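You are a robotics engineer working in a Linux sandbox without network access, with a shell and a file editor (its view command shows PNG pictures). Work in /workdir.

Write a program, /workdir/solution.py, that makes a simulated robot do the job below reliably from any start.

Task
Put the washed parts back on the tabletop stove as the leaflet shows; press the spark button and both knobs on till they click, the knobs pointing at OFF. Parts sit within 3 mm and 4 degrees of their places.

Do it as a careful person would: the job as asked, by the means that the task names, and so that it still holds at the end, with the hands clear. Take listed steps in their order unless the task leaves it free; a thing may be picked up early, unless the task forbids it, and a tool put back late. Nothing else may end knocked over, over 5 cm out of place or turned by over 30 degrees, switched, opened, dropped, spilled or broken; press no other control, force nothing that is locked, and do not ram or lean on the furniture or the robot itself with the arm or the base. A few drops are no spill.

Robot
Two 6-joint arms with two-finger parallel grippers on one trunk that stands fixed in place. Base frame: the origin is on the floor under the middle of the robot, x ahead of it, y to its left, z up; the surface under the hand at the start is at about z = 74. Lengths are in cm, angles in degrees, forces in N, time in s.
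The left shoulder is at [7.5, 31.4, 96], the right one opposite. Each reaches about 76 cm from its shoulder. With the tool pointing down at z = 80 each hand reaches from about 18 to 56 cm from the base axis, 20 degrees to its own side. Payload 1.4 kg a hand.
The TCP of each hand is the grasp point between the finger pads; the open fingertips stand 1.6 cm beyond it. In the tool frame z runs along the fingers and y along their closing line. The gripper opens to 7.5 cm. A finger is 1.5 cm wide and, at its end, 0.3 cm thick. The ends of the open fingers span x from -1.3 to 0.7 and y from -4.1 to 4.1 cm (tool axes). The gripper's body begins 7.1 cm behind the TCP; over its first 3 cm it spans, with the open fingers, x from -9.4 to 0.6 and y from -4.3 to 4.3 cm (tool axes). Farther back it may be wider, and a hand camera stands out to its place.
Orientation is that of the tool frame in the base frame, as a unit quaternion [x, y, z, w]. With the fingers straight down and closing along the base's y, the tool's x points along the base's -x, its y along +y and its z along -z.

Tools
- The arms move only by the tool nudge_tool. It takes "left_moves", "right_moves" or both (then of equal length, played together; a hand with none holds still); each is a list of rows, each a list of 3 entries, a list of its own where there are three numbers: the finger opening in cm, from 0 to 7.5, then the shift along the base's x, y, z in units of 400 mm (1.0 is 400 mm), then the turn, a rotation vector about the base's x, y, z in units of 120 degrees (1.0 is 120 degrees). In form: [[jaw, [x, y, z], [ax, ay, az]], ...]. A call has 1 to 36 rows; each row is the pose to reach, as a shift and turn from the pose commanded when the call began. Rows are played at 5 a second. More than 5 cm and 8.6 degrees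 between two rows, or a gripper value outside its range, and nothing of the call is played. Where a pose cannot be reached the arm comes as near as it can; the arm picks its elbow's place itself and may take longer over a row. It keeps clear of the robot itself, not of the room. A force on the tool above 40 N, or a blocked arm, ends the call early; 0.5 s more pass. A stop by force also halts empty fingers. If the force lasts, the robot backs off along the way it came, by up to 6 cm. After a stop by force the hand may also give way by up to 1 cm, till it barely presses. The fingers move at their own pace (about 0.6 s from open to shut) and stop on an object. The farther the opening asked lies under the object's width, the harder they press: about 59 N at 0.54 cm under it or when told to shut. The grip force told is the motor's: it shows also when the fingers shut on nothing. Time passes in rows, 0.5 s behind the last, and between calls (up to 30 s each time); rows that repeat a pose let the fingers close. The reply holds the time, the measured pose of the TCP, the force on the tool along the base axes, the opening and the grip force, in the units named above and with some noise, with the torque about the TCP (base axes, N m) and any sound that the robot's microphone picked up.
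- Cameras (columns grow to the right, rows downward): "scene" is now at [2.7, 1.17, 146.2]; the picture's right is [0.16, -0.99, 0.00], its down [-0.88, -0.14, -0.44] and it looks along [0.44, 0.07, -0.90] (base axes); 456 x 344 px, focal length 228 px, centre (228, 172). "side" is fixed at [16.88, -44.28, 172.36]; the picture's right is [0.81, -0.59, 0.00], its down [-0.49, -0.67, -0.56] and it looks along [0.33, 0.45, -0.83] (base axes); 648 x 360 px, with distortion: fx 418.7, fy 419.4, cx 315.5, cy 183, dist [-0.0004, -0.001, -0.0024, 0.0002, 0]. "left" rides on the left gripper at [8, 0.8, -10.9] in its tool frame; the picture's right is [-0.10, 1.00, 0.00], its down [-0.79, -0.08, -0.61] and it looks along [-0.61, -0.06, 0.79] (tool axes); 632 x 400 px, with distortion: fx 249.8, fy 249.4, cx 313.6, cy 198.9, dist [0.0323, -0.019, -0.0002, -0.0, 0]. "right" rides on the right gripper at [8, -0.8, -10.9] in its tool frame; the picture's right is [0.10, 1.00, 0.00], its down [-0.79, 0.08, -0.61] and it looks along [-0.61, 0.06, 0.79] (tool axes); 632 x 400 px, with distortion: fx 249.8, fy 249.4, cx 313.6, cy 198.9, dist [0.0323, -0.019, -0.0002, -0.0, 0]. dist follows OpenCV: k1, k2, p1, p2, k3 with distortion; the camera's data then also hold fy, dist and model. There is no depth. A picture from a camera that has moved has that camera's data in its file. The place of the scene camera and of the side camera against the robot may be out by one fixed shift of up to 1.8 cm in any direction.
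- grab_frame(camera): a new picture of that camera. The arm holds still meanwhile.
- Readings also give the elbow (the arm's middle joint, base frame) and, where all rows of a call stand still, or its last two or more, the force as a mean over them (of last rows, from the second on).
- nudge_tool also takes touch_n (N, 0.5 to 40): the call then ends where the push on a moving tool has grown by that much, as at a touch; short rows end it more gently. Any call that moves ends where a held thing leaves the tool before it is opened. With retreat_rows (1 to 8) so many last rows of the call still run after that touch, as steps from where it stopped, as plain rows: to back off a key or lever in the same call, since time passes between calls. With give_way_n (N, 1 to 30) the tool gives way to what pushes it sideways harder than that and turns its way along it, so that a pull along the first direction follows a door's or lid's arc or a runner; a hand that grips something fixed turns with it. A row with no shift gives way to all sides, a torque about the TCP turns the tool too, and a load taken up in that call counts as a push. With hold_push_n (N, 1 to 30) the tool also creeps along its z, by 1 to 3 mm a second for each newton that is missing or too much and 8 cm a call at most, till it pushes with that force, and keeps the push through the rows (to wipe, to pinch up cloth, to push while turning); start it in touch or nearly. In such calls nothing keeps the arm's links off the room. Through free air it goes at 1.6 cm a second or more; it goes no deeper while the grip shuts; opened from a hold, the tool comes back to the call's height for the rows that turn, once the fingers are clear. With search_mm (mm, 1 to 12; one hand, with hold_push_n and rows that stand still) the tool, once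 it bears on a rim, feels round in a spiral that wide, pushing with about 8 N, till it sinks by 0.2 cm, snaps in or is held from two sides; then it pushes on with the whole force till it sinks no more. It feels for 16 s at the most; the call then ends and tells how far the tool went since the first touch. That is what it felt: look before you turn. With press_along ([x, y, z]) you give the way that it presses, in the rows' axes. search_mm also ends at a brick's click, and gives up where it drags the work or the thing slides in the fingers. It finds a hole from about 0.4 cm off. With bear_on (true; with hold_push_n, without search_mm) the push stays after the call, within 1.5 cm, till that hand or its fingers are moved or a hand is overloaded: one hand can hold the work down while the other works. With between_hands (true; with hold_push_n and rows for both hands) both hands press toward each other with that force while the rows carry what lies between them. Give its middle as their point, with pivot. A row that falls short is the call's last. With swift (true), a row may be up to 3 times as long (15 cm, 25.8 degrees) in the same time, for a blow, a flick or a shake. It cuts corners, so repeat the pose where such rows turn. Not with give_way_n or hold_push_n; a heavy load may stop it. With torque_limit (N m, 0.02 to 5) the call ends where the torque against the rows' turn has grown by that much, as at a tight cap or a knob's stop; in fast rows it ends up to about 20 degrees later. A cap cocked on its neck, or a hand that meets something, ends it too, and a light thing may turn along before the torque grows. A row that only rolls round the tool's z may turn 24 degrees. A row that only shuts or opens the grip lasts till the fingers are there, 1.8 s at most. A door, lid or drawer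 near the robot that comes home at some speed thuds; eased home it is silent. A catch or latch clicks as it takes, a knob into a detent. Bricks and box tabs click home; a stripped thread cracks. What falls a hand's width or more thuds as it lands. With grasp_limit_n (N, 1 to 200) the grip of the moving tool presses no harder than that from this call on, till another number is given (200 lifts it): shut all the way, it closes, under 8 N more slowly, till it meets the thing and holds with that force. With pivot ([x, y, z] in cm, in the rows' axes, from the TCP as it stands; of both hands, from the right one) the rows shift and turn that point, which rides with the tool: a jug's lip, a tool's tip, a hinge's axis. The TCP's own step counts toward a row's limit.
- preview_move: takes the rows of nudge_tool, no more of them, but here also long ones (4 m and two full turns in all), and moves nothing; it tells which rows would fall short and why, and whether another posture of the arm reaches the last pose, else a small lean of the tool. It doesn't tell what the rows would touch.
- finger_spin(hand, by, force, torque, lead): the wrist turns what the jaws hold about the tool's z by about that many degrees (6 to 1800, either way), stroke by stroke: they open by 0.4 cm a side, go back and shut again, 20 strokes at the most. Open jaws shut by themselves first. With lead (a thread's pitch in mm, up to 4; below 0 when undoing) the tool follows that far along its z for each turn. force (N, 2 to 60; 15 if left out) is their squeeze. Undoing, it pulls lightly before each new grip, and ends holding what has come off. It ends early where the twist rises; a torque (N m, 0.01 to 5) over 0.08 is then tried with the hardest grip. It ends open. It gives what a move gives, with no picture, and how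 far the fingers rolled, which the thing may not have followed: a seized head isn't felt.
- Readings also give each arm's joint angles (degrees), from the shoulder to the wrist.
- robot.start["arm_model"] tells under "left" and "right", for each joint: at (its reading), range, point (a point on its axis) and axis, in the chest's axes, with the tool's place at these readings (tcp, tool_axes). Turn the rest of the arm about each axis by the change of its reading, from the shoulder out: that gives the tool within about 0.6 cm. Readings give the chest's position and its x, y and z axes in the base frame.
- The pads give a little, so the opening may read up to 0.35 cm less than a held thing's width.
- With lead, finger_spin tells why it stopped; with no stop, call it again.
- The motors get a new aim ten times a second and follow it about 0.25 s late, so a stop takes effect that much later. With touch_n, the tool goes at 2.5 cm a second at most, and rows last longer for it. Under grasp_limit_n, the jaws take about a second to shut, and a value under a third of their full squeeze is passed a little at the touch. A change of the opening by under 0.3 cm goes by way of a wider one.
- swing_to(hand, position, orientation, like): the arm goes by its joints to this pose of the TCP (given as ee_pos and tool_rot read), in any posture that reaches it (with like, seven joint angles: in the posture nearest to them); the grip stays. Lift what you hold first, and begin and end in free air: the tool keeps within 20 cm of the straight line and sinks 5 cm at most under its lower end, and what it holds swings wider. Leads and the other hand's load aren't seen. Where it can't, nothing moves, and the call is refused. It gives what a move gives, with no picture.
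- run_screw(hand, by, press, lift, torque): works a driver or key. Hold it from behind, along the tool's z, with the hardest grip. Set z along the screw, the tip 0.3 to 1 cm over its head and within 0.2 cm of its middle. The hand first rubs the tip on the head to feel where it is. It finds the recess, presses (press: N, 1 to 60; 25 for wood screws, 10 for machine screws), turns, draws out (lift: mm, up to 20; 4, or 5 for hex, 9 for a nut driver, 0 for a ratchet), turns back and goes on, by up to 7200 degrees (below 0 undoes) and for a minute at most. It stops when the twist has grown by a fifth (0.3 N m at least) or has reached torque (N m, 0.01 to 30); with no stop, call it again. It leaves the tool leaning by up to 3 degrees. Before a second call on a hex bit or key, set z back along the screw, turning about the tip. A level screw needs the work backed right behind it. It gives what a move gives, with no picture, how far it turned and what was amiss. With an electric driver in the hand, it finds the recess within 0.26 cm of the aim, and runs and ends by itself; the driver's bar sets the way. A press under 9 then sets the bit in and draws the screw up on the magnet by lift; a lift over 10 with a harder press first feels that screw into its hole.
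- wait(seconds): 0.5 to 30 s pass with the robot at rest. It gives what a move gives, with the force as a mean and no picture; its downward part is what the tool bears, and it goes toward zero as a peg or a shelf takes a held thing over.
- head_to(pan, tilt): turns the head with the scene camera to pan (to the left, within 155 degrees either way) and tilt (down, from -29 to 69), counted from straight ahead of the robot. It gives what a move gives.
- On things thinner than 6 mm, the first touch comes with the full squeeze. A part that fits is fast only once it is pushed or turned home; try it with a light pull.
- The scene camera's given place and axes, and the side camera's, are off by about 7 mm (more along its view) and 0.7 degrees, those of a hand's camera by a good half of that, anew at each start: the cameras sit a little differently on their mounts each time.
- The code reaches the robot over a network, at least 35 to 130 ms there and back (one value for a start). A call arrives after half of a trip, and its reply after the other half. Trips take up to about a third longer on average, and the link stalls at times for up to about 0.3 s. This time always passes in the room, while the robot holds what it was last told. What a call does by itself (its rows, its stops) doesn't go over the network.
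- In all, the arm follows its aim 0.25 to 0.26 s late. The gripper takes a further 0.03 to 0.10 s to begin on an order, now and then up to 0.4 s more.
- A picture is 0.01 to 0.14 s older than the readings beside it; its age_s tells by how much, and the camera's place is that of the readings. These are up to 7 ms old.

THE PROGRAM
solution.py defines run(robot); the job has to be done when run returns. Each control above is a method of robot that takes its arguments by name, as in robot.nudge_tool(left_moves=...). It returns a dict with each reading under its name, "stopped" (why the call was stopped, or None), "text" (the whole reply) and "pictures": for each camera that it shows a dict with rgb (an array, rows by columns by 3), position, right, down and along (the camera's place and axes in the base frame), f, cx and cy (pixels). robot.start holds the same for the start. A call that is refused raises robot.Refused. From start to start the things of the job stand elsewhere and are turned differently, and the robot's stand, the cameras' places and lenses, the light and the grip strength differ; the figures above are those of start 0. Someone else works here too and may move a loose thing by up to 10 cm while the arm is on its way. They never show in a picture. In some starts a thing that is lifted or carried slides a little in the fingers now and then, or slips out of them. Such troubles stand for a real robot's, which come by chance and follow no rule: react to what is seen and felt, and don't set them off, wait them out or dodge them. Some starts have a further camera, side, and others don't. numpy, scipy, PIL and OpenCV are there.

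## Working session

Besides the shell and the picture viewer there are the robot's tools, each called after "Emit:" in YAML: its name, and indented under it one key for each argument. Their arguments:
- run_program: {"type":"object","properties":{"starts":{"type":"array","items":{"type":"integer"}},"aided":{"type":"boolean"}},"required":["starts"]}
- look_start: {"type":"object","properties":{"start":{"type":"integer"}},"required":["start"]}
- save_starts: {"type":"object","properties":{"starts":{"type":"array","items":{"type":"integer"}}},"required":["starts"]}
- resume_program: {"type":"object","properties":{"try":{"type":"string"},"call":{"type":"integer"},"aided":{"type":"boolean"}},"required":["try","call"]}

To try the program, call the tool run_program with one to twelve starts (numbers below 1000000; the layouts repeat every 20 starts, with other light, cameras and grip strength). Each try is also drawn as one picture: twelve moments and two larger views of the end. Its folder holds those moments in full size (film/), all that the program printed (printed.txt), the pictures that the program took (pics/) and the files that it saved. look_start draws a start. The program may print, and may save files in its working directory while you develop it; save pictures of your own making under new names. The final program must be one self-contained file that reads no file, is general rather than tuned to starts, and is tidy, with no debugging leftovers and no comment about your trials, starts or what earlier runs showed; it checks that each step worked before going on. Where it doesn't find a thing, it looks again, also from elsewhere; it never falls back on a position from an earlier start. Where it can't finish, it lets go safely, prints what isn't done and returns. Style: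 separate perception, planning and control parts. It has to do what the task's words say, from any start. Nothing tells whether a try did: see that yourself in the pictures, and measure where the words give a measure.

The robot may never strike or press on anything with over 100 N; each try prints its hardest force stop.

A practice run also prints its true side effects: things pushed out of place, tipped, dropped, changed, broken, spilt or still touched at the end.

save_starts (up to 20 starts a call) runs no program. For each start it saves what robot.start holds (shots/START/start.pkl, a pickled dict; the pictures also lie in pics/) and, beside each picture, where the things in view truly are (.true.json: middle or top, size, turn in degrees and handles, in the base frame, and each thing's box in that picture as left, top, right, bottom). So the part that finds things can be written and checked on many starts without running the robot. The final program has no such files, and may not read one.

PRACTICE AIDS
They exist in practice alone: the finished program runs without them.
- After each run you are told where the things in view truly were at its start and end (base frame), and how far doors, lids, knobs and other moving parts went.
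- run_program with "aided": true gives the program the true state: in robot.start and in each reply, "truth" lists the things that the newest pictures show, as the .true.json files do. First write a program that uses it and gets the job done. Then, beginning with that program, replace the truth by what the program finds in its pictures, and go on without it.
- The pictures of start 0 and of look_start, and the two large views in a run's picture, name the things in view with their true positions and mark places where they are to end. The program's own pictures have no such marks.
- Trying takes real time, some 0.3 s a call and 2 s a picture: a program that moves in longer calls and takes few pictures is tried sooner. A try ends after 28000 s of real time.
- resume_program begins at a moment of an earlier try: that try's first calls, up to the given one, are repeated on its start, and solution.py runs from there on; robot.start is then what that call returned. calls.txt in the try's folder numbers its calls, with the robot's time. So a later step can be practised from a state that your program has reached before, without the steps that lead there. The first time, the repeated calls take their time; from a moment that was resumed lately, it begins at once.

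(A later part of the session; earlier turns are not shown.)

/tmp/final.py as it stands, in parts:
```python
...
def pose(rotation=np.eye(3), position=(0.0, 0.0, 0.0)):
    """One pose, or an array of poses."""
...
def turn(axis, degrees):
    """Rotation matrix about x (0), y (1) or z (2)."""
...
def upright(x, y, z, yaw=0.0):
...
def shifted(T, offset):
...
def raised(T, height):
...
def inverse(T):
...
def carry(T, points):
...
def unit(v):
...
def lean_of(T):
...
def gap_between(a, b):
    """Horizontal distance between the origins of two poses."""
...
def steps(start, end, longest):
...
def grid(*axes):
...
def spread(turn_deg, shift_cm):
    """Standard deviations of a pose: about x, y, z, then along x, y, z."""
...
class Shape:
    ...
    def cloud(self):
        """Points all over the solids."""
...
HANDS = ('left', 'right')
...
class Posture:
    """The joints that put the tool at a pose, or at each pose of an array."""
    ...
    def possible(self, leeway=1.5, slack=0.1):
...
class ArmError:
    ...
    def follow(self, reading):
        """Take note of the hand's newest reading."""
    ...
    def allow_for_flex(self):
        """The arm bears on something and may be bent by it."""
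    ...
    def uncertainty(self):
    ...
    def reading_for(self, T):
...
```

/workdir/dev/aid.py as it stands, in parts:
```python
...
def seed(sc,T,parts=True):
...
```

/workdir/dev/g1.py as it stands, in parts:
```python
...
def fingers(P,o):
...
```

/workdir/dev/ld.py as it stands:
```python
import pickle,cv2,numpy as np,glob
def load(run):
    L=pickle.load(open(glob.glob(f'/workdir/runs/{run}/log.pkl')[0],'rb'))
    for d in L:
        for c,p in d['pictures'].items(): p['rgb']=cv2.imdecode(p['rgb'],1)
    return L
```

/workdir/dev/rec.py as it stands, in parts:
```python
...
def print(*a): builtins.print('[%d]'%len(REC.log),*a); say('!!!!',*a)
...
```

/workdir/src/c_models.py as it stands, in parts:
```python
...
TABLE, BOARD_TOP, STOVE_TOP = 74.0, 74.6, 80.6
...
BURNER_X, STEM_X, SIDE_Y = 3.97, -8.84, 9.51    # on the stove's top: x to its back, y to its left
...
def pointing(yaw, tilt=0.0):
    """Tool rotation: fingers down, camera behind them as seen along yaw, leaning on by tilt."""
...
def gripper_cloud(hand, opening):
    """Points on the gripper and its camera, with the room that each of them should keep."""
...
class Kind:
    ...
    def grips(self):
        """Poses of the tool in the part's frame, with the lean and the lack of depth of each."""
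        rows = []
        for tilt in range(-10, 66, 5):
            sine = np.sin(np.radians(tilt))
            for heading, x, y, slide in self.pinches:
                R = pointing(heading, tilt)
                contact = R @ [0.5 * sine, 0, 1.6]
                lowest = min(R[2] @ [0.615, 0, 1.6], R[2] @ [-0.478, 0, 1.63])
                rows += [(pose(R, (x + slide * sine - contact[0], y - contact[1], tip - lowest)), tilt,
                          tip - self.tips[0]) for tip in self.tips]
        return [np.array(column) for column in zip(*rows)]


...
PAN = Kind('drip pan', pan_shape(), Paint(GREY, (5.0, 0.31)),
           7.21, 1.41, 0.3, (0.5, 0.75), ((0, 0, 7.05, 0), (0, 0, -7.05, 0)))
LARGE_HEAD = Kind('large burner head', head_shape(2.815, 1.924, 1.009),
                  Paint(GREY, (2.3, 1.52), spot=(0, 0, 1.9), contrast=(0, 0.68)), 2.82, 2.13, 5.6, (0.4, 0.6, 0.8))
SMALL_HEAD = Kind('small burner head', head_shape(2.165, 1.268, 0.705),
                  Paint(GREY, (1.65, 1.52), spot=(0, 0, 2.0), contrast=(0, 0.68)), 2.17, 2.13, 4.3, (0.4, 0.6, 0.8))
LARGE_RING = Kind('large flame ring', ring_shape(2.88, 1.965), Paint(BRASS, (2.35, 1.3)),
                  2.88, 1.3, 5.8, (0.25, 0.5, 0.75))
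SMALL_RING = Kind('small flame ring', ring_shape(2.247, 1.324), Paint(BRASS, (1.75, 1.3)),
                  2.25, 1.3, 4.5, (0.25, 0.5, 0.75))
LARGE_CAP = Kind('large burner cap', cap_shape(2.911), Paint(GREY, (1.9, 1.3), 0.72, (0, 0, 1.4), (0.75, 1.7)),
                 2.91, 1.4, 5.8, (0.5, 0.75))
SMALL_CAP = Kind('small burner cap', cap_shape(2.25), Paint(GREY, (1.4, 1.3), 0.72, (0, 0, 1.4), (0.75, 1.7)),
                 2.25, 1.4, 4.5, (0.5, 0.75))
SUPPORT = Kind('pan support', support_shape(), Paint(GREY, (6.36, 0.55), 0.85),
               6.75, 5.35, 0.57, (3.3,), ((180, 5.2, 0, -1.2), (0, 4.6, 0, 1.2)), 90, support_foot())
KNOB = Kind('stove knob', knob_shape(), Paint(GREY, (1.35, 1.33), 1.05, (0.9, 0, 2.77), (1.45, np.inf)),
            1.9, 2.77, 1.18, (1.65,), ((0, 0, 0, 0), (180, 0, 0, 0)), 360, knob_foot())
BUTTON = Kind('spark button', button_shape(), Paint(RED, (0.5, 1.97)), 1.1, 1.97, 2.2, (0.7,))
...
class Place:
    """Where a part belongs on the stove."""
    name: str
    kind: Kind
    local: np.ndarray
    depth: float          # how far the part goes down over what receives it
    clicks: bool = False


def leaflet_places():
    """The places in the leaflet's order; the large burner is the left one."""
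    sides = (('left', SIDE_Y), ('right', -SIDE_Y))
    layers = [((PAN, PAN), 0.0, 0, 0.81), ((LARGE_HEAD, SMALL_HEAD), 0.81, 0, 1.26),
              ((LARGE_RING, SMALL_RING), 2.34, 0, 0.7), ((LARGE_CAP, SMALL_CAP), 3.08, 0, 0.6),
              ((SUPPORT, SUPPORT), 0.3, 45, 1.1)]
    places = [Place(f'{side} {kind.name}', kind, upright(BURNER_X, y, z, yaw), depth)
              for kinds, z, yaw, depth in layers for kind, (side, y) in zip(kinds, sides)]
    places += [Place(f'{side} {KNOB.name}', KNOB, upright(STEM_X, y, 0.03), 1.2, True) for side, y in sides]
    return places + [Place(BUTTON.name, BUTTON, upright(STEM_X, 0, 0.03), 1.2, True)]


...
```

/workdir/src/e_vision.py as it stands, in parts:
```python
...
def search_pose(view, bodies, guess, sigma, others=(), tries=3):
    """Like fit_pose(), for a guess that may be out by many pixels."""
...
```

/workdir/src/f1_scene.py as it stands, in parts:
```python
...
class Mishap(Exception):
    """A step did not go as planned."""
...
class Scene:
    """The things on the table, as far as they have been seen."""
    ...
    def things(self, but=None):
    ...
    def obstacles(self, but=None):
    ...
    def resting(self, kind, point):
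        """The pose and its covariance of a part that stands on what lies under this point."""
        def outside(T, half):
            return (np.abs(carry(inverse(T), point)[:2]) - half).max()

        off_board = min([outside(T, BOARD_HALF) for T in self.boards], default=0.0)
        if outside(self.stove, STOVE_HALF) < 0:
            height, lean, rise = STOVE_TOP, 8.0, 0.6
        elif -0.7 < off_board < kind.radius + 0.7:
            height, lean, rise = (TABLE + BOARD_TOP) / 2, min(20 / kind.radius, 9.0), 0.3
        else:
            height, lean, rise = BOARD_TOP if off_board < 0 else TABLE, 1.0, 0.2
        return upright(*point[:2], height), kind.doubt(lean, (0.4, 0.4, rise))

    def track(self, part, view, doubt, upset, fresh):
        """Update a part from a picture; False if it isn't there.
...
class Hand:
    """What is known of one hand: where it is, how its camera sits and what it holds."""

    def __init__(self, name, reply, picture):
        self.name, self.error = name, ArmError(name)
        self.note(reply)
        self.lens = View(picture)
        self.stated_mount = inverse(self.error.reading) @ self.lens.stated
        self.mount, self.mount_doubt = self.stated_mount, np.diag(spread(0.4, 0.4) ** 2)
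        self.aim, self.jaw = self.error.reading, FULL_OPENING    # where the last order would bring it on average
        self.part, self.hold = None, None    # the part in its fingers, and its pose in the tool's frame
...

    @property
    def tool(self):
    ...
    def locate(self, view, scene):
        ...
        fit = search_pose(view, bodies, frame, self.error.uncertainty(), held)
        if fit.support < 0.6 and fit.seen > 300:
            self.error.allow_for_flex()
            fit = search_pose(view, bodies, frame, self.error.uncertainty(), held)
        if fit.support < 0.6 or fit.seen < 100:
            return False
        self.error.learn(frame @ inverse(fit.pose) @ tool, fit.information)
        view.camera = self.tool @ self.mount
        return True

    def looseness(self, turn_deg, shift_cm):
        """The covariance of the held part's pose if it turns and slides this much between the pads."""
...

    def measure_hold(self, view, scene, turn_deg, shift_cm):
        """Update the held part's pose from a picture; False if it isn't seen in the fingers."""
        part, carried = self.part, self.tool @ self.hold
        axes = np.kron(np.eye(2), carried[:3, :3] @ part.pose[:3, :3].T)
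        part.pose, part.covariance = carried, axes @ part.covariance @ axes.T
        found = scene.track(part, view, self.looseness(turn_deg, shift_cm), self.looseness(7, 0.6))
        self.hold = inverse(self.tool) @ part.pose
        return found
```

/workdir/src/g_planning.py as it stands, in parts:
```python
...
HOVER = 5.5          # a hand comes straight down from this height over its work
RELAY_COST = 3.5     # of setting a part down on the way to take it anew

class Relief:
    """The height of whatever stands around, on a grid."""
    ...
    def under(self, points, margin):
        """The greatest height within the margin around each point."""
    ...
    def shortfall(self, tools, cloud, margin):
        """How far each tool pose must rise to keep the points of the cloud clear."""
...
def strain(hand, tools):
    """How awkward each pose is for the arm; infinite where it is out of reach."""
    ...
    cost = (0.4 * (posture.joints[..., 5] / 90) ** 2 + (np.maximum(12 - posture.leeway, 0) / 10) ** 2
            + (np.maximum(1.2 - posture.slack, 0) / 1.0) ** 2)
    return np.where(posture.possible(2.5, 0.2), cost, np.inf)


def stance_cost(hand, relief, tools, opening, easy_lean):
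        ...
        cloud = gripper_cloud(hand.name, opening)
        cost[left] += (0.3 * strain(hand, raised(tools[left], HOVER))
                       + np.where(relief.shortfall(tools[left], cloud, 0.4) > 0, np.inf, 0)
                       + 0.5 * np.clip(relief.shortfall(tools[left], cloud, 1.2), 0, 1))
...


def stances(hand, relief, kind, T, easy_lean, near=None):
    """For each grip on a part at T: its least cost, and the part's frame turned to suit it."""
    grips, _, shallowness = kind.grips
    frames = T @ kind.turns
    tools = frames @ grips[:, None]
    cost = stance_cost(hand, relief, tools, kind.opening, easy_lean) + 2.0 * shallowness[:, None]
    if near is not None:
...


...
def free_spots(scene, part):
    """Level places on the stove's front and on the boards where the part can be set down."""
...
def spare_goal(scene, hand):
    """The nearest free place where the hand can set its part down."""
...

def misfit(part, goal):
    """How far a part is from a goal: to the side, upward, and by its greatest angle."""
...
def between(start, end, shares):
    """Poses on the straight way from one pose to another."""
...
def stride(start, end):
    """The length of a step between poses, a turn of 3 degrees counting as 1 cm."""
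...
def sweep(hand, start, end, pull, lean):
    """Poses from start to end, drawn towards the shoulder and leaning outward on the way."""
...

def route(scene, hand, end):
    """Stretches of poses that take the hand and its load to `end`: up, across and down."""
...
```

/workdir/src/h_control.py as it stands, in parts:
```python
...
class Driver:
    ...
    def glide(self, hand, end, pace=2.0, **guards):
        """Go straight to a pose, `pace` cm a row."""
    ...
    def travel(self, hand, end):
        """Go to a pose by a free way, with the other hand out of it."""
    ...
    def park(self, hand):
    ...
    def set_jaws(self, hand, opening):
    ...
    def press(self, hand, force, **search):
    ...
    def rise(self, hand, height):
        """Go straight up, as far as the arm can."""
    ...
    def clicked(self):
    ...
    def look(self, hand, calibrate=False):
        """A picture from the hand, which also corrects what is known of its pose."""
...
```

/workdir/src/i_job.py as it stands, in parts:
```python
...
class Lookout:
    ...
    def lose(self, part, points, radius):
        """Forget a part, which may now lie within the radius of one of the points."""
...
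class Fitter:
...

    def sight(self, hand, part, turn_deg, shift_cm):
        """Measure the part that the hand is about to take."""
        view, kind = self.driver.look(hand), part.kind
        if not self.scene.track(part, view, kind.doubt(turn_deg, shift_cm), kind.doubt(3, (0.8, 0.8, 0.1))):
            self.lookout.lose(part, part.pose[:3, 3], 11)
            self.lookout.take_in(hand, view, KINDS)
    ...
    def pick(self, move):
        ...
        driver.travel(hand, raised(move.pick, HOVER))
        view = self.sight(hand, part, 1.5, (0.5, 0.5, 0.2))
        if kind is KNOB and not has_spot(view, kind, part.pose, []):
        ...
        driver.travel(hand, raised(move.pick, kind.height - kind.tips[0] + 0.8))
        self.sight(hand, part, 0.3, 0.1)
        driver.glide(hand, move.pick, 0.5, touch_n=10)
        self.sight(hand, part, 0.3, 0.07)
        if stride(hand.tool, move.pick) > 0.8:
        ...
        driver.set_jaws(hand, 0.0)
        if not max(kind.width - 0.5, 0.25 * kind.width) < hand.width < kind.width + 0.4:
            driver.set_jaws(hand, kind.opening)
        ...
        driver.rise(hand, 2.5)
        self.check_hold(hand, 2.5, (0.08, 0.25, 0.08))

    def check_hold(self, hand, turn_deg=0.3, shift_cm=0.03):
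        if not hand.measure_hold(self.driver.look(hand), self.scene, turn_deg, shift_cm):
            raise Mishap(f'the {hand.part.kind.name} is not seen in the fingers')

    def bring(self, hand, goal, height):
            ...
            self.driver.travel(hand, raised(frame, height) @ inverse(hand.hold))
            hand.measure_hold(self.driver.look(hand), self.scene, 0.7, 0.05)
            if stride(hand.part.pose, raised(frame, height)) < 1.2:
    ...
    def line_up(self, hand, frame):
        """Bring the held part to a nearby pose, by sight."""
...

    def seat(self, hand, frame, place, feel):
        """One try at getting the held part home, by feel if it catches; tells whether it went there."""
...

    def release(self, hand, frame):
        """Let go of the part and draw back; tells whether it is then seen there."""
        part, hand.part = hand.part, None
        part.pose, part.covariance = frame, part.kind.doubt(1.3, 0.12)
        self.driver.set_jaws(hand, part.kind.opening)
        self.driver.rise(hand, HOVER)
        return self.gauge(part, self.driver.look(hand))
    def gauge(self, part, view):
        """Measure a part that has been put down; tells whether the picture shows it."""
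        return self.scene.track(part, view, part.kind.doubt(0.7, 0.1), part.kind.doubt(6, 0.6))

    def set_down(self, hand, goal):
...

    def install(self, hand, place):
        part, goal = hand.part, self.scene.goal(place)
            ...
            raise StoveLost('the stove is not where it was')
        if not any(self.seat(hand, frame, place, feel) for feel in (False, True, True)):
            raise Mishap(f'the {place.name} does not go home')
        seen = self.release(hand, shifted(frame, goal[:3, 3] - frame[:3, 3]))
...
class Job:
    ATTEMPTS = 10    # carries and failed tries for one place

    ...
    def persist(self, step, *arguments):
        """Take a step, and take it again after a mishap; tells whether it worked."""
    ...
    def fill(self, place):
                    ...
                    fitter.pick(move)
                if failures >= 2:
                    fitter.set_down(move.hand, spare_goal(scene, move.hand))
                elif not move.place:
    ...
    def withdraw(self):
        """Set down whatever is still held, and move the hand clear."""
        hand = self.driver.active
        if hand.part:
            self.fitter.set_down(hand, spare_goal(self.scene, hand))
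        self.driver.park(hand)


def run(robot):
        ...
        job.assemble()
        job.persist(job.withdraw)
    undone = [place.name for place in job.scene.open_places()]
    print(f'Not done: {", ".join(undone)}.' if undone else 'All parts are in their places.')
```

```bash
cd /workdir && cp -r src dev/old/src_012a && python - <<'EOF'
import re
def sub(fn,a,b,n=1):
    s=open(fn).read(); assert s.count(a)>=1,(fn,a); assert n==0 or s.count(a)==n,(fn,a,s.count(a)); open(fn,'w').write(s.replace(a,b))
f='src/c_models.py'
sub(f,'''        """Poses of the tool in the part's frame, with the lean and the lack of depth of each."""
        rows = []
        for tilt in range(-10, 66, 5):
            sine = np.sin(np.radians(tilt))
            for heading, x, y, slide in self.pinches:
                R = pointing(heading, tilt)
                contact = R @ [0.5 * sine, 0, 1.6]
                lowest = min(R[2] @ [0.615, 0, 1.6], R[2] @ [-0.478, 0, 1.63])
                rows += [(pose(R, (x + slide * sine - contact[0], y - contact[1], tip - lowest)), tilt,
                          tip - self.tips[0]) for tip in self.tips]
        return [np.array(column) for column in zip(*rows)]
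''','''        """Poses of the tool in the part's frame, and what each costs for being shallow or short.

        At the end of the arm's reach a disc may be pinched short of its middle.
        """
        rows = []
        for tilt in (*range(-10, 45, 5), 45, 47.5, 50, 52.5, 55, 60, 65):
            sine = np.sin(np.radians(tilt))
            shorts = (0, 0.7, 1.3) if self.width > 4 and 40 <= tilt <= 55 else (0,)
            for heading, x, y, slide in self.pinches:
                R = pointing(heading, tilt)
                contact = R @ [0.5 * sine, 0, 1.6]
                lowest = min(R[2] @ [0.615, 0, 1.6], R[2] @ [-0.478, 0, 1.63])
                rows += [(pose(R, (x + slide * sine - short - contact[0], y - contact[1], tip - lowest)),
                          2 * (tip - self.tips[0]) + 1.5 * short ** 2) for tip in self.tips for short in shorts]
        return [np.array(column) for column in zip(*rows)]
''')
sub(f,'''    depth: float          # how far the part goes down over what receives it
    clicks: bool = False
''','''    depth: float          # how far the part goes down over what receives it
    stop: float           # how far short of that it may stop while it is held
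    clicks: bool = False
''')
sub(f,'''    layers = [((PAN, PAN), 0.0, 0, 0.81), ((LARGE_HEAD, SMALL_HEAD), 0.81, 0, 1.26),
              ((LARGE_RING, SMALL_RING), 2.34, 0, 0.7), ((LARGE_CAP, SMALL_CAP), 3.08, 0, 0.6),
              ((SUPPORT, SUPPORT), 0.3, 45, 1.1)]
    places = [Place(f'{side} {kind.name}', kind, upright(BURNER_X, y, z, yaw), depth)
              for kinds, z, yaw, depth in layers for kind, (side, y) in zip(kinds, sides)]
    places += [Place(f'{side} {KNOB.name}', KNOB, upright(STEM_X, y, 0.03), 1.2, True) for side, y in sides]
    return places + [Place(BUTTON.name, BUTTON, upright(STEM_X, 0, 0.03), 1.2, True)]
''','''    layers = [((PAN, PAN), 0.0, 0, 0.81, 0.3), ((LARGE_HEAD, SMALL_HEAD), 0.81, 0, 1.26, 0.35),
              ((LARGE_RING, SMALL_RING), 2.34, 0, 0.7, 0.3), ((LARGE_CAP, SMALL_CAP), 3.08, 0, 0.6, 0.4),
              ((SUPPORT, SUPPORT), 0.3, 45, 1.1, 0.35)]
    places = [Place(f'{side} {kind.name}', kind, upright(BURNER_X, y, z, yaw), depth, stop)
              for kinds, z, yaw, depth, stop in layers for kind, (side, y) in zip(kinds, sides)]
    places += [Place(f'{side} {KNOB.name}', KNOB, upright(STEM_X, y, 0.03), 1.2, 0.7, True) for side, y in sides]
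    return places + [Place(BUTTON.name, BUTTON, upright(STEM_X, 0, 0.03), 1.2, 0.7, True)]
''')
sub(f,"(0.75, 1.7)),\n                 2.91, 1.4, 5.8, (0.5, 0.75))","(0.75, 1.7)),\n                 2.91, 1.4, 5.8, (0.55, 0.75))")
sub(f,"(0.75, 1.7)),\n                 2.25, 1.4, 4.5, (0.5, 0.75))","(0.75, 1.7)),\n                 2.25, 1.4, 4.5, (0.55, 0.75))")

f='src/f1_scene.py'
sub(f,"BOARD_TOP if off_board < 0 else TABLE, 1.0, 0.2","BOARD_TOP if off_board < 0 else TABLE, 0.7, 0.2")
sub(f,'''        if fit.support < 0.6 and fit.seen > 300:
            self.error.allow_for_flex()
            fit = search_pose(view, bodies, frame, self.error.uncertainty(), held)
        if fit.support < 0.6 or fit.seen < 100:
            return False
''','''        plain = fit.seen > 1200
        if plain and fit.support < 0.6:
            self.error.allow_for_flex()
            fit = search_pose(view, bodies, frame, self.error.uncertainty(), held)
        if fit.support < (0.57 if plain else 0.73) or fit.seen < 100:
            return False
''')
sub(f,'''    def measure_hold(self, view, scene, turn_deg, shift_cm):
        """Update the held part's pose from a picture; False if it isn't seen in the fingers."""
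        part, carried = self.part, self.tool @ self.hold
        axes = np.kron(np.eye(2), carried[:3, :3] @ part.pose[:3, :3].T)
        part.pose, part.covariance = carried, axes @ part.covariance @ axes.T
        found = scene.track(part, view, self.looseness(turn_deg, shift_cm), self.looseness(7, 0.6))
        self.hold = inverse(self.tool) @ part.pose
        return found
''','''    def measure_hold(self, view, scene, turn_deg, shift_cm, fresh):
        """Update the held part's pose from a picture; False if it isn't seen in the fingers."""
        part, hold = self.part, self.hold
        for swing in (0, 30, -30, 55, -55):
            self.hold = pose(turn(1, swing)) @ hold
            carried = self.tool @ self.hold
            axes = np.kron(np.eye(2), carried[:3, :3] @ part.pose[:3, :3].T)
            part.pose, part.covariance = carried, axes @ part.covariance @ axes.T
            slid = self.looseness((4, 11, 4), (0.7, 0.25, 0.7))
            doubt, least = (slid, 0.7) if swing else (self.looseness(turn_deg, shift_cm), 0.0)
            if scene.track(part, view, doubt, slid, fresh, least):
                self.hold = inverse(self.tool) @ part.pose
                return True
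        self.hold = hold
        return False
''')
EOF
grep -n "fresh" src/*.py
```

```text
src/f1_scene.py:106:    def track(self, part, view, doubt, upset, fresh):
src/f1_scene.py:110:        A part that was seen just before (`fresh`) is less readily taken to be upset or gone.
src/f1_scene.py:113:        lead, least = (0.3, 0.45) if fresh else (0.12, 0.53)
src/f1_scene.py:196:    def measure_hold(self, view, scene, turn_deg, shift_cm, fresh):
src/f1_scene.py:206:            if scene.track(part, view, doubt, slid, fresh, least):
```

```bash
cd /workdir && python - <<'EOF'
def sub(fn,a,b,n=1):
    s=open(fn).read(); assert s.count(a)>=1,(fn,a); assert n==0 or s.count(a)==n,(fn,a,s.count(a)); open(fn,'w').write(s.replace(a,b))
f='src/f1_scene.py'
s=open(f).read(); i=s.index('    def looseness(')
s=s[:i]+'''    def looseness(self, hold, turn_deg, shift_cm):
        """The covariance of a held part's pose if it turns and slides this much between the pads."""
        axes = self.tool[:3, :3]
        effect = np.kron(np.eye(2), axes)
        effect[3:, :3] = np.cross(axes.T, axes @ hold[:3, 3]).T
        return effect @ np.diag(spread(turn_deg, shift_cm) ** 2) @ effect.T

    def measure_hold(self, view, scene, turn_deg, shift_cm, fresh):
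        """Update the held part's pose from a picture; False if it isn't seen in the fingers."""
        part, carried = self.part, self.tool @ self.hold
        axes = np.kron(np.eye(2), carried[:3, :3] @ part.pose[:3, :3].T)
        part.pose, part.covariance = carried, axes @ part.covariance @ axes.T
        doubt, upset = self.looseness(self.hold, turn_deg, shift_cm), self.looseness(self.hold, *self.SLIDE)
        found = scene.track(part, view, doubt, upset, fresh) or self.find_swung(view, scene)
        self.hold = inverse(self.tool) @ part.pose
        return found

    def find_swung(self, view, scene):
        """Look for the held part where it hangs if it has swung far round between the pads."""
        part, pads = self.part, pose(position=(0, 0, 0.8))
        holds = [pads @ pose(turn(1, swing)) @ inverse(pads) @ self.hold for swing in (-55, -28, 28, 55)]
        fits = [search_pose(view, [(part.kind.shape, pose())], self.tool @ hold, self.looseness(hold, *self.SLIDE),
                            scene.things(part)) for hold in holds]
        for fit in sorted(fits, key=lambda fit: -fit.support):
            if fit.support > 0.7 and fit.seen > 60:
                part.pose, part.covariance = fit.pose, fit.covariance
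                return True
        return False
'''
open(f,'w').write(s)
sub(f,'''    """What is known of one hand: where it is, how its camera sits and what it holds."""

''','''    """What is known of one hand: where it is, how its camera sits and what it holds."""

    SLIDE = (4, 11, 4), (0.7, 0.25, 0.7)    # turn and shift of a part that slides, in the tool's axes

''')

f='src/g_planning.py'
sub(f,"RELAY_COST = 3.5 ","RELAY_COST = 2.2 ")
sub(f,"(np.maximum(1.2 - posture.slack, 0) / 1.0) ** 2","(np.maximum(2.5 - posture.slack, 0) / 1.5) ** 2")
sub(f,'''        cost[left] += (0.3 * strain(hand, raised(tools[left], HOVER))
                       + np.where''','''        cost[left] += (0.7 * strain(hand, raised(tools[left], HOVER))
                       + np.where''')
sub(f,"    grips, _, shallowness = kind.grips\n","    grips, weakness = kind.grips\n")
sub(f,"+ 2.0 * shallowness[:, None]","+ weakness[:, None]")
s=open(f).read(); i=s.index('def route(')
s=s[:i]+'''def outline_in_transit(hand, caution):
    """Points on the gripper and its load, and the room to keep under each; a load may slide and droop."""
    points, room = gripper_cloud(hand.name, round(hand.width * 2 + 0.5) / 2)
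    if hand.part:
        load = carry(hand.hold, hand.part.kind.shape.cloud[::3])
        droop = 0.3 * caution * np.linalg.norm(load, axis=1)
        points, room = np.vstack([points, load]), np.r_[room, 0.1 + droop]
    return points, room + 1.2


def route(scene, hand, end):
    """Stretches of poses that take the hand and its load to `end`: up, across and down."""
    start, relief = hand.tool, Relief(scene.obstacles(hand.part))
    detours = grid([0, 3, 6, 10, 15, -5, -10], [0, 10, 20], [1.0, 0.5, 0.0]).tolist()
    for pull, lean, caution in sorted(detours, key=lambda d: abs(d[0]) + d[1] / 2 - 25 * d[2]):
        tools = sweep(hand, start, end, pull, lean)
        if max(gap_between(start, end), stride(start, pose(end[:3, :3], start[:3, 3]))) < 1.5:
            caution = 0.0
        z = tools[:, 2, 3] + np.maximum(relief.shortfall(tools, outline_in_transit(hand, caution), 1.6), 0)
        z = np.minimum(np.maximum.accumulate(z), np.maximum.accumulate(z[::-1])[::-1])
        tools[:, 2, 3] = (z - 1.2 * np.abs(np.subtract.outer(*[np.arange(len(z))] * 2))).max(1)
        legs = [between(start, tools[0], steps(0, 1, 0.2)), tools, between(tools[-1], end, steps(0, 1, 0.2))]
        way = np.concatenate(legs)
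        way = way[np.linalg.norm(way - start, axis=(1, 2)) > 2]
        if not len(way) or Posture(hand.name, hand.error.reading_for(way)).possible(0.5, 0.3 * caution + 0.05).all():
            return legs
    raise Mishap(f'the {hand.name} arm has no free way')
'''
open(f,'w').write(s)
EOF
grep -n "grips" dev/*.py | head
```

```text
(no output)
```

```bash
cd /workdir && python - <<'EOF'
def sub(fn,a,b,n=1):
    s=open(fn).read(); assert s.count(a)>=1,(fn,a); assert n==0 or s.count(a)==n,(fn,a,s.count(a)); open(fn,'w').write(s.replace(a,b))
f='src/g_planning.py'
sub(f,'''        if max(gap_between(start, end), stride(start, pose(end[:3, :3], start[:3, 3]))) < 1.5:
            caution = 0.0
        z = tools[:, 2, 3] + np.maximum(relief.shortfall(tools, outline_in_transit(hand, caution), 1.6), 0)
''','''        cloud = outline_in_transit(hand, caution * min(gap_between(start, end) / 6, 1))
        z = tools[:, 2, 3] + np.maximum(relief.shortfall(tools, cloud, 1.6), 0)
''')
sub(f,'''def misfit(part, goal):''','''def landing(scene, hand):
    """The nearest tool pose that lets the held part, however it hangs, touch down on a free place."""
    kind, relief = hand.part.kind, Relief(scene.obstacles(hand.part))
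    for spot in sorted(free_spots(scene, hand.part), key=lambda spot: np.linalg.norm(spot - hand.tool[:3, 3])):
        for yaw in (0, 45, -45, 90, -90):
            tool = pose(turn(2, yaw) @ hand.tool[:3, :3])
            load = carry(tool @ hand.hold, kind.shape.cloud)
            tool = shifted(tool, spot - [*load[:, :2].mean(0), load[:, 2].min()])
            tool = raised(tool, max(relief.shortfall(tool, gripper_cloud(hand.name, kind.opening), 0.4), 0))
            if tool[2, 3] < spot[2] + 2 * kind.radius + 2 and np.isfinite(strain(hand, raised(tool, [0, 3]))).all():
                return tool
    raise Mishap(f'there is no room to let the {kind.name} go')


def misfit(part, goal):''')

f='src/i_job.py'
sub(f,'''    def sight(self, hand, part, turn_deg, shift_cm):
        """Measure the part that the hand is about to take."""
        view, kind = self.driver.look(hand), part.kind
        if not self.scene.track(part, view, kind.doubt(turn_deg, shift_cm), kind.doubt(3, (0.8, 0.8, 0.1))):
''','''    def sight(self, hand, part, fresh):
        """Measure the part that the hand is about to take."""
        view, kind = self.driver.look(hand), part.kind
        doubt = kind.doubt(0.2, 0.1) if fresh else kind.doubt(0.7, (0.5, 0.5, 0.2))
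        if not self.scene.track(part, view, doubt, kind.doubt(3, (0.8, 0.8, 0.1)), fresh):
''')
sub(f,"self.sight(hand, part, 1.5, (0.5, 0.5, 0.2))","self.sight(hand, part, fresh=False)")
sub(f,"self.sight(hand, part, 0.3, 0.1)","self.sight(hand, part, fresh=True)")
sub(f,"self.sight(hand, part, 0.3, 0.07)","self.sight(hand, part, fresh=True)")
sub(f,"max(kind.width - 0.5, 0.25 * kind.width)","max(kind.width - 0.8, 0.85 * kind.width - 0.2)")
sub(f,'''        self.check_hold(hand, 2.5, (0.08, 0.25, 0.08))

    def check_hold(self, hand, turn_deg=0.3, shift_cm=0.03):
        if not hand.measure_hold(self.driver.look(hand), self.scene, turn_deg, shift_cm):
''','''        self.check_hold(hand, 2.0, (0.08, 0.25, 0.08), fresh=False)

    def check_hold(self, hand, turn_deg=0.3, shift_cm=0.03, fresh=True):
        if not hand.measure_hold(self.driver.look(hand), self.scene, turn_deg, shift_cm, fresh):
''')
sub(f,"hand.measure_hold(self.driver.look(hand), self.scene, 0.7, 0.05)","self.check_hold(hand, 0.7, 0.05, fresh=False)")
s=open(f).read(); i=s.index('    def seat('); j=s.index('    def release(')
s=s[:i]+'''    def height_over(self, hand, frame):
        """How far the held part is seen to stand above a pose; infinite if it is off to the side."""
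        self.check_hold(hand, 0.5, 0.04)
        aside, above, _ = misfit(hand.part, frame)
        return above if aside < 0.8 else np.inf

    def seat(self, hand, frame, place, feel):
        """One try at getting the held part home, by feel if so asked; tells whether it went there."""
        driver = self.driver
        self.line_up(hand, raised(frame, place.depth + 0.4))
        driver.sounds.clear()
        driver.glide(hand, raised(frame, -0.1) @ inverse(hand.hold), 0.3, touch_n=8)
        before, above = np.inf, self.height_over(hand, frame)
        while place.stop < above < before - 0.1:
            driver.press(hand, 8 if feel else 5, **({'search_mm': 6} if feel else {}))
            before, above = above, self.height_over(hand, frame)
        if above > place.stop:
            return False
        if place.clicks:
            for force in (8, 14, 22):
                if not driver.clicked():
                    driver.press(hand, force)
            driver.glide(hand, frame @ inverse(hand.hold))
        return driver.clicked() or not place.clicks

'''+s[j:]
open(f,'w').write(s)
sub(f,"part.kind.doubt(0.7, 0.1), part.kind.doubt(6, 0.6))","part.kind.doubt(0.7, 0.1), part.kind.doubt(6, 0.6), fresh=False)")
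sub(f,'''        if not any(self.seat(hand, frame, place, feel) for feel in (False, True, True)):
''','''        onward = unit((hand.part.pose - hand.tool @ hand.mount)[:3, 3] * [1, 1, 0])    # told least well by a picture
        if not any(self.seat(hand, shifted(frame, offset * onward), place, feel)
                   for offset, feel in ((0, False), (0.3, False), (-0.3, False), (0, True))):
''')
sub(f,'''    def install(self, hand, place):''','''    def let_go(self, hand):
        """Lower a part that cannot be put down squarely till it touches, and leave it there."""
        tool = landing(self.scene, hand)
        self.driver.travel(hand, raised(tool, 3))
        self.driver.glide(hand, tool, 0.4, touch_n=8)
        self.forget(hand, (hand.tool @ hand.hold)[:3, 3])
        self.driver.rise(hand, HOVER)

    def forget(self, hand, points):
        """Open the fingers; the part that they held now lies near one of the points."""
        part, hand.part = hand.part, None
        self.lookout.lose(part, points, 8)
        self.driver.set_jaws(hand, part.kind.opening)

    def install(self, hand, place):''')
sub(f,'''                part, hand.part = hand.part, None
                self.lookout.lose(part, np.array(driver.trail[-10:]) + hand.tool[:3, :3] @ hand.hold[:3, 3], 8)
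                driver.set_jaws(hand, part.kind.opening)
''','''                self.fitter.forget(hand, np.array(driver.trail[-10:]) + hand.tool[:3, :3] @ hand.hold[:3, 3])
''')
sub(f,'''                if failures >= 2:
''','''                if failures >= 4:
                    fitter.let_go(move.hand)
                elif failures >= 2:
''')
sub(f,'''        hand = self.driver.active
        if hand.part:
            self.fitter.set_down(hand, spare_goal(self.scene, hand))
        self.driver.park(hand)
''','''        hand = self.driver.active
        if hand.part and not self.persist(lambda: hand.part and self.fitter.let_go(hand)):
            self.driver.glide(hand, raised(hand.tool, TABLE - hand.tool[2, 3]), 0.4, touch_n=8)
            self.fitter.forget(hand, hand.tool[:3, 3])
        self.persist(self.driver.park, hand)
''')
sub(f,"        job.persist(job.withdraw)\n","        job.withdraw()\n")
sub(f,"    ATTEMPTS = 10 ","    ATTEMPTS = 14 ")
EOF
cat dev/ba.py | head -20; OMP_NUM_THREADS=1 python dev/plan0.py 10 16 0 3 2>&1 | cut -c1-900
```

```text
"""development only: bundle adjustment of model dimensions from edges"""
import sys,os; sys.path.insert(0,'/workdir/dev')
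from ld import *; from mont import mont
import glob
for f in sorted(glob.glob('/workdir/src/*.py')):
    exec(compile(open(f).read(),f,'exec'))
np.set_printoptions(precision=3,suppress=True,linewidth=170)
def draw(view,items,scale=2,others=(),flip=True,crop=None,gamma=.7,color=(255,0,255)):
    im=cv2.resize((255*(view.rgb[...,::-1]/255)**gamma).astype('u1'),None,fx=scale,fy=scale,interpolation=cv2.INTER_CUBIC)
    C=inverse(view.camera); pl=[(s,C@T) for s,T in items]; oth=[(s,C@T) for s,T in others]
    for i,(s,T) in enumerate(pl):
        e=view.edges_of(s,T,pl[:i]+pl[i+1:]+oth)
        for u in view.pixels(carry(T,e.points)):
            cv2.circle(im,tuple(np.round(((u+.5)*scale-.5)*8).astype(int)),6 if scale>1.5 else 3,color,-1,cv2.LINE_AA,3)
        for m in s.marks:
            u=view.pixels(carry(T,[*m[:2],0])); cv2.circle(im,tuple(np.round(((u+.5)*scale-.5)*8).astype(int)),12,(0,255,0),-1,cv2.LINE_AA,3)
    if crop is not None:
        u=view.project(crop[0]); x,y=(u*scale).astype(int); h=int(crop[1]*scale)
        im=cv2.copyMakeBorder(im,h+2000,h+2000,h+2000,h+2000,0)[y+2000:y+2000+2*h,x+2000:x+2000+2*h]
    return im[::-1,::-1].copy() if flip else im
layout 10 13
  Ldrip pan: l5/1.3 | Rdrip pan: r45/5.7>(57,-33,75) r0/0.9 | Llarge head: l35/3.6 | Rsmall head: NONE | Llarge flame: r15/3.3>(43,3,81) l15/0.7 | Rsmall flame: l30/2.9 | Llarge cap: l15/1.0 | Rsmall cap: r30/2.6 | Lpan support: l5/0.3 | Rpan support: r20/1.3 | Lstove knob: l0/0.0 | Rstove knob: r5/0.2 | spark button: r20/1.2 13.6s
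layout 16 13
  Ldrip pan: l0/0.9 | Rdrip pan: r15/1.0 | Llarge head: l30/2.6 | Rsmall head: r30/2.9 | Llarge flame: r50/9.1>(43,3,81) l15/0.7 | Rsmall flame: l30/2.9 | Llarge cap: l15/0.8 | Rsmall cap: r30/2.6 | Lpan support: l5/0.2 | Rpan support: r20/1.3 | Lstove knob: l0/0.0 | Rstove knob: r20/1.9 | spark button: r20/1.2 9.2s
layout 0 13
  Ldrip pan: l5/0.3 | Rdrip pan: r27/2.5 | Llarge head: l20/1.2 | Rsmall head: r33/5.1>(54,-15,75) r20/1.2 | Llarge flame: r9/2.4>(36,8,81) l0/0.0 | Rsmall flame: l15/0.7 | Llarge cap: l5/0.1 | Rsmall cap: r20/1.7 | Lpan support: l0/0.1 | Rpan support: r10/0.7 | Lstove knob: l0/3.4>(30,41,75) l0/0.5 | Rstove knob: r0/0.2 | spark button: r15/0.8 13.1s
layout 3 13
  Ldrip pan: l0/0.7 | Rdrip pan: r5/1.3 | Llarge head: l20/1.6 | Rsmall head: r50/5.5>(38,4,81) l10/0.3 | Llarge flame: l25/2.7 | Rsmall flame: l10/0.5 | Llarge cap: l5/0.1 | Rsmall cap: r30/3.4 | Lpan support: l0/0.2 | Rpan support: r25/1.9 | Lstove knob: l5/3.3>(31,46,75) l0/0.5 | Rstove knob: l0/0.4 | spark button: l20/1.4 17.2s
```

```bash
cd /workdir && cat dev/aid.py; cat > dev/r2.py <<'EOF'
exec(open('/workdir/dev/ba.py').read()); exec(open('/workdir/dev/aid.py').read())
import json
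n=10
s=pickle.load(open(f'shots/{n}/start.pkl','rb')); T=json.load(open(f'shots/{n}/pics/000_scene.true.json'))['things']
for t in T: print(t['name'],t['centre'],t['yaw'])
sc=Scene(); seed(sc,T); hands=[Hand(h,s,s['pictures'][h]) for h in HANDS]
for h in hands: h.error.follow(pose(pointing(0),(25,48 if h.name=='left' else -48,100)))
for p in sc.parts:
    if p.kind in (PAN,LARGE_HEAD): p.pose=raised(p.pose,-30)
part=[p for p in sc.parts if p.kind is SMALL_HEAD][0]; kind=part.kind
relief=Relief(sc.obstacles(part)); h=hands[1]
grips,weak=kind.grips; tools=(part.pose@kind.turns)@grips[:,None]
P=Posture(h.name,h.error.reading_for(tools)); sf=relief.shortfall(tools,gripper_cloud(h.name,kind.opening),0.4); sf0=relief.shortfall(tools,gripper_cloud(h.name,kind.opening),0.0)
rows=[]
for i in range(len(grips)):
    for j in range(36):
        if P.leeway[i,j]>1: rows.append((min(P.slack[i,j],-sf[i,j]),P.slack[i,j],sf[i,j],sf0[i,j],P.leeway[i,j],180-lean_of(tools[i,j]),np.degrees(np.arctan2(tools[i,j][1,2],tools[i,j][0,2])),weak[i]))
for r in sorted(rows,reverse=True)[:12]: print(np.round(r,2))
EOF
python dev/r2.py
```

```text
BYNAME={k.name:k for k in KINDS}
def true_pose(t,boards=()):
    k=BYNAME[t['name']]; c=np.array(t['centre'],float); R=turn(2,t['yaw']+90+(45 if k is SUPPORT else 0))
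    if t['tilt'] and boards:
        B=min(boards,key=lambda B:np.linalg.norm(B[:3,3]-c)); l=carry(inverse(B),c)[:2]; i=np.argmax(np.abs(l)-BOARD_HALF)
        out=B[:3,i]*np.sign(l[i]); R=from_rotvec(np.radians(t['tilt'])*np.cross(UP,out))@R
        return pose(R,c-R[:,2]*k.height/2)
    return pose(R,(c[0],c[1],t['foot_top_z'][0]))
def seed(sc,T,parts=True):
    st=[t for t in T if 'tabletop' in t['name']][0]
    sc.stove=upright(*st['centre'][:2],STOVE_TOP,st['yaw']+90)@upright(-.65,0,0)
    sc.boards=[upright(*t['centre'][:2],BOARD_TOP,t['yaw']+90) for t in T if 'board' in t['name']]
    sc.leaflets=[upright(sc.stove[0,3]+27,sc.stove[1,3],TABLE)@pose(turn(1,-59.5))@upright(15,0,0)]
    if parts: sc.parts=[Part(BYNAME[t['name']],true_pose(t,sc.boards),BYNAME[t['name']].doubt(1+t['tilt']/3,(.2,.2,.1))) for t in T if t['name'] in BYNAME]
tabletop stove [50.7, 8.0, 78.3] -90.0
drip pan [61.9, 48.2, 75.3] -89.0
pan support [42.6, 48.0, 77.3] -89.0
large burner head [66.0, 33.5, 75.7] -89.0
large flame ring [52.2, -17.0, 75.2] -122.0
large burner cap [48.0, 33.3, 75.3] -89.0
drip pan [73.1, -30.2, 75.1] -151.0
pan support [41.4, -33.9, 77.3] -87.0
small burner head [68.5, -3.5, 75.1] -5.0
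small flame ring [57.0, 33.4, 75.2] -89.0
small burner cap [43.3, -16.4, 75.3] -46.0
stove knob [39.0, 33.3, 76.0] -89.0
stove knob [33.7, -22.9, 76.0] -74.0
spark button [50.8, -25.8, 75.6] -87.0
green draining board [50.9, -27.6, 74.3] -87.0
teal draining board [52.4, 42.4, 74.3] -89.0
[-2.58 -1.11  2.58  2.58 11.76 40.   15.    1.54]
[-2.58 -1.68  2.58  2.58 11.76 40.   25.    0.8 ]
[-2.58 -1.8   2.58  2.37 11.76 40.   15.    0.8 ]
[-2.73 -0.99  2.73  2.73 11.76 40.   25.    1.54]
[-2.73 -1.96  2.73  2.39 11.76 40.   35.    0.8 ]
[-2.73 -2.61  2.73  2.04 11.76 40.   45.    0.8 ]
[-2.78 -1.1   2.78  2.78 11.76 40.   15.    1.13]
[-2.78 -1.68  2.78  2.78 11.76 40.   25.    0.4 ]
[-2.78 -1.79  2.78  2.57 11.76 40.   15.    0.4 ]
[-2.88 -2.51  2.88  2.88 11.76 47.5  65.    1.54]
[-2.93 -0.98  2.93  2.93 11.76 40.   25.    1.13]
[-2.93 -1.95  2.93  2.59 11.76 40.   35.    0.4 ]
```

View /workdir/shots/10/pics/000_scene.png

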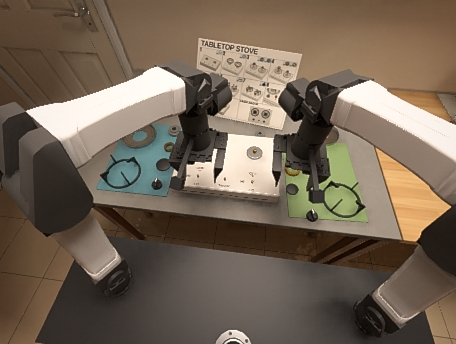

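```bash
cd /workdir && cat >> dev/r2.py <<'EOF'
print('reachable, by shortfall'); 
for r in sorted([r for r in rows if r[1]>0.1],key=lambda r:r[2])[:8]: print(np.round(r,2))
print('free, by slack')
for r in sorted([r for r in rows if r[2]<=0],key=lambda r:-r[1])[:8]: print(np.round(r,2))
cl=gripper_cloud(h.name,kind.opening)
for tilt in (45,50,55,60,65):
  for yaw in range(20,100,10):
    R=pointing(yaw,tilt); T=pose(R,part.pose[:3,3]+[0,0,1.5]-R@[0,0,1.6]-turn(2,yaw)@[1.0,0,0]); P=Posture(h.name,h.error.reading_for(T))
    pl=carry(T,cl[0]); d=relief.under(pl,0.4)+cl[1]-pl[:,2]; i=d.argmax()
    print(tilt,yaw,'slack %.1f leeway %.0f sf %.1f'%(P.slack,P.leeway,d[i]),cl[0][i].round(1),pl[i].round(1))
EOF
python dev/r2.py | tail -58
```

```text
reachable, by shortfall
[-3.31  0.6   3.31  2.75 29.24 45.   35.    1.54]
[-3.42  0.26  3.42  3.11 23.23 52.5  55.    0.8 ]
[-3.43  1.49  3.43  2.87 39.38 47.5  35.    1.54]
[-3.43  0.65  3.43  3.43 29.94 47.5  45.    1.54]
[-3.51  0.6   3.51  2.95 29.28 45.   35.    1.13]
[-3.56  0.84  3.56  3.04 32.51 50.   45.    0.8 ]
[-3.56  2.35  3.56  3.56 43.71 50.   35.    1.54]
[-3.56  1.47  3.56  3.56 39.13 50.   45.    1.54]
free, by slack
[-7.96 -7.96 -0.07 -0.68 11.76 25.   25.    0.8 ]
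[-7.99 -7.99 -0.28 -0.28 11.76 25.   15.    0.  ]
[-8.01 -8.01 -0.48 -0.48 11.76 25.   15.    0.4 ]
[-8.02 -8.02 -0.68 -0.68 11.76 25.   15.    0.8 ]
[-8.28 -8.28 -0.12 -0.47 11.76 25.    5.    0.8 ]
[-10.14 -10.14  -0.11  -0.48  11.76  20.    25.     0.4 ]
[-10.15 -10.15  -0.31  -0.68  11.76  20.    25.     0.8 ]
[-10.16 -10.16  -0.28  -0.28  11.76  20.    15.     0.  ]
45 20 slack 1.5 leeway 39 sf 3.5 [  8.9  -2.4 -10.2] [ 54.6 -11.1  77.6]
45 30 slack 1.4 leeway 38 sf 3.5 [  8.9   0.8 -10.2] [ 54.6 -10.6  77.6]
45 40 slack 0.8 leeway 32 sf 3.8 [ 0.6  3.8 -1.1] [63.5 -2.8 77. ]
45 50 slack -0.3 leeway 12 sf 3.0 [ 0.6  3.8 -2.3] [62.9 -4.3 77.8]
45 60 slack -1.9 leeway 12 sf 3.0 [ 0.6  3.8 -2.3] [63.1 -5.3 77.8]
45 70 slack -3.9 leeway 12 sf 2.7 [ 0.6  4.5 -2.8] [62.7 -6.2 78.2]
45 80 slack -6.4 leeway 12 sf 2.7 [ 0.6  4.5 -2.8] [63.3 -7.2 78.2]
45 90 slack -9.3 leeway 12 sf 1.1 [-0.2  5.1 -4.3] [63.4 -8.5 79.8]
50 20 slack 3.2 leeway 47 sf 4.8 [  8.9  -2.4 -10.2] [ 54.5 -11.1  76.3]
50 30 slack 3.1 leeway 47 sf 4.8 [  8.9   0.8 -10.2] [ 54.4 -10.7  76.3]
50 40 slack 2.5 leeway 45 sf 4.1 [ 0.6  3.8 -1.1] [63.4 -2.8 76.8]
50 50 slack 1.3 leeway 37 sf 4.1 [ 0.6  3.8 -1.1] [63.3 -3.7 76.8]
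50 60 slack -0.4 leeway 12 sf 4.1 [ 0.6  3.8 -1.1] [63.5 -4.6 76.8]
50 70 slack -2.7 leeway 12 sf 3.3 [ 0.6  3.8 -2.3] [63.4 -6.4 77.5]
50 80 slack -5.5 leeway 12 sf 3.0 [ 0.6  4.5 -2.8] [63.2 -7.4 77.8]
50 90 slack -8.8 leeway 12 sf 1.5 [ 0.7  5.6 -5.3] [ 62.9 -10.2  79.4]
55 20 slack 4.9 leeway 50 sf 6.3 [ 10.2  -0.8 -12. ] [ 51.9 -10.4  74.9]
55 30 slack 4.7 leeway 49 sf 6.2 [  9.2   0.8 -10.7] [ 54. -11.  75.]
55 40 slack 4.0 leeway 48 sf 4.3 [ 0.6  3.8 -1.1] [63.3 -2.9 76.5]
55 50 slack 2.8 leeway 44 sf 4.3 [ 0.6  3.8 -1.1] [63.3 -3.8 76.5]
55 60 slack 0.9 leeway 33 sf 4.3 [ 0.6  3.8 -1.1] [63.4 -4.7 76.5]
55 70 slack -1.6 leeway 12 sf 3.6 [ 0.6  3.8 -2.3] [63.4 -6.5 77.2]
55 80 slack -4.6 leeway 12 sf 3.4 [ 0.6  4.5 -2.8] [63.2 -7.6 77.5]
55 90 slack -8.3 leeway 12 sf 2.0 [ 0.7  5.6 -5.3] [ 62.9 -10.5  78.9]
60 20 slack 6.3 leeway 51 sf 7.8 [ 10.2  -0.8 -12. ] [ 52.  -10.4  73.4]
60 30 slack 6.1 leeway 50 sf 7.6 [  9.5   0.8 -11.1] [ 53.6 -11.2  73.6]
60 40 slack 5.4 leeway 49 sf 4.5 [ 0.6  3.8 -1.1] [63.2 -3.  76.3]
60 50 slack 4.0 leeway 46 sf 4.5 [ 0.6  3.8 -1.1] [63.2 -3.9 76.3]
60 60 slack 2.1 leeway 40 sf 4.5 [ 0.6  3.8 -1.1] [63.4 -4.8 76.3]
60 70 slack -0.5 leeway 12 sf 4.0 [ 0.6  3.8 -2.3] [63.3 -6.6 76.9]
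60 80 slack -3.8 leeway 12 sf 3.7 [ 0.6  4.5 -2.8] [63.2 -7.8 77.1]
60 90 slack -7.9 leeway 12 sf 2.6 [ 0.7  5.6 -5.3] [ 62.9 -10.8  78.4]
65 20 slack 7.4 leeway 51 sf 9.2 [ 10.2  -0.8 -12. ] [ 52.2 -10.3  72. ]
65 30 slack 7.3 leeway 51 sf 8.9 [  9.5   0.8 -11.1] [ 53.8 -11.1  72.2]
65 40 slack 6.5 leeway 49 sf 4.7 [ 0.6  3.8 -1.1] [63.2 -3.  76.1]
65 50 slack 5.1 leeway 46 sf 4.7 [ 0.6  3.8 -1.1] [63.2 -3.9 76.1]
65 60 slack 3.1 leeway 42 sf 4.7 [ 0.6  3.8 -1.1] [63.3 -4.8 76.1]
65 70 slack 0.5 leeway 27 sf 4.3 [ 0.6  3.8 -2.3] [63.3 -6.7 76.6]
65 80 slack -3.0 leeway 12 sf 4.1 [ 0.6  4.5 -2.8] [63.1 -7.9 76.8]
65 90 slack -7.4 leeway 12 sf 3.2 [ 10.2   0.  -12. ] [ 68.5 -21.1  72. ]
```

Emit:
save_starts:
  starts: [30,50,70,56]

```text
shots/30: start.pkl, pics/000_scene.true.json, pics/000_right.true.json, pics/000_left.true.json, pics/000_side.true.json
shots/50: start.pkl, pics/000_scene.true.json, pics/000_right.true.json, pics/000_left.true.json, pics/000_side.true.json
shots/70: start.pkl, pics/000_scene.true.json, pics/000_right.true.json, pics/000_left.true.json, pics/000_side.true.json
shots/56: start.pkl, pics/000_scene.true.json, pics/000_right.true.json, pics/000_left.true.json, pics/000_side.true.json
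```

```bash
cd /workdir && python - <<'EOF'
import json,glob
for n in (10,30,50,70,16,56):
    T={}
    for f in glob.glob(f'shots/{n}/pics/*.true.json'):
        for t in json.load(open(f))['things']: T[(t['name'],tuple(t['centre']))]=t
    print(n,[(k[0][:14],k[1][:2]) for k in T if k[1][0]>63 or 'tabletop' in k[0]])
EOF
grep -h "small burner head" runs/008_start10/printed.txt | head -5; ls runs/008_start10 runs/008_start10/film | head -40
```

```text
10 [('tabletop stove', (50.7, 8.0)), ('large burner h', (66.0, 33.5)), ('drip pan', (73.1, -30.2)), ('small burner h', (68.5, -3.5))]
30 [('tabletop stove', (50.7, 8.0)), ('large burner h', (66.0, 33.5)), ('drip pan', (73.1, -30.2)), ('small burner h', (68.5, -3.5))]
50 [('tabletop stove', (50.7, 8.0)), ('large burner h', (66.0, 33.5)), ('drip pan', (73.1, -30.2)), ('small burner h', (68.5, -3.5))]
70 [('tabletop stove', (50.7, 8.0)), ('large burner h', (66.0, 33.5)), ('drip pan', (73.1, -30.2)), ('small burner h', (68.5, -3.5))]
16 [('tabletop stove', (50.7, 8.0)), ('large burner h', (64.6, 34.2)), ('large flame ri', (73.9, -16.8)), ('small burner h', (64.6, -18.2))]
56 [('tabletop stove', (50.6, 8.0)), ('large burner h', (64.6, 34.2)), ('large flame ri', (73.9, -16.8)), ('small burner h', (64.6, -18.2))]
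runs/008_start10:
calls.txt
film
film.png
log.pkl
pics
printed.txt
solution.py

runs/008_start10/film:
00_0s.png
01_7s.png
02_8s.png
03_24s.png
04_31s.png
05_39s.png
06_49s.png
07_55s.png
08_60s.png
09_73s.png
10_78s.png
11_80s.png
```

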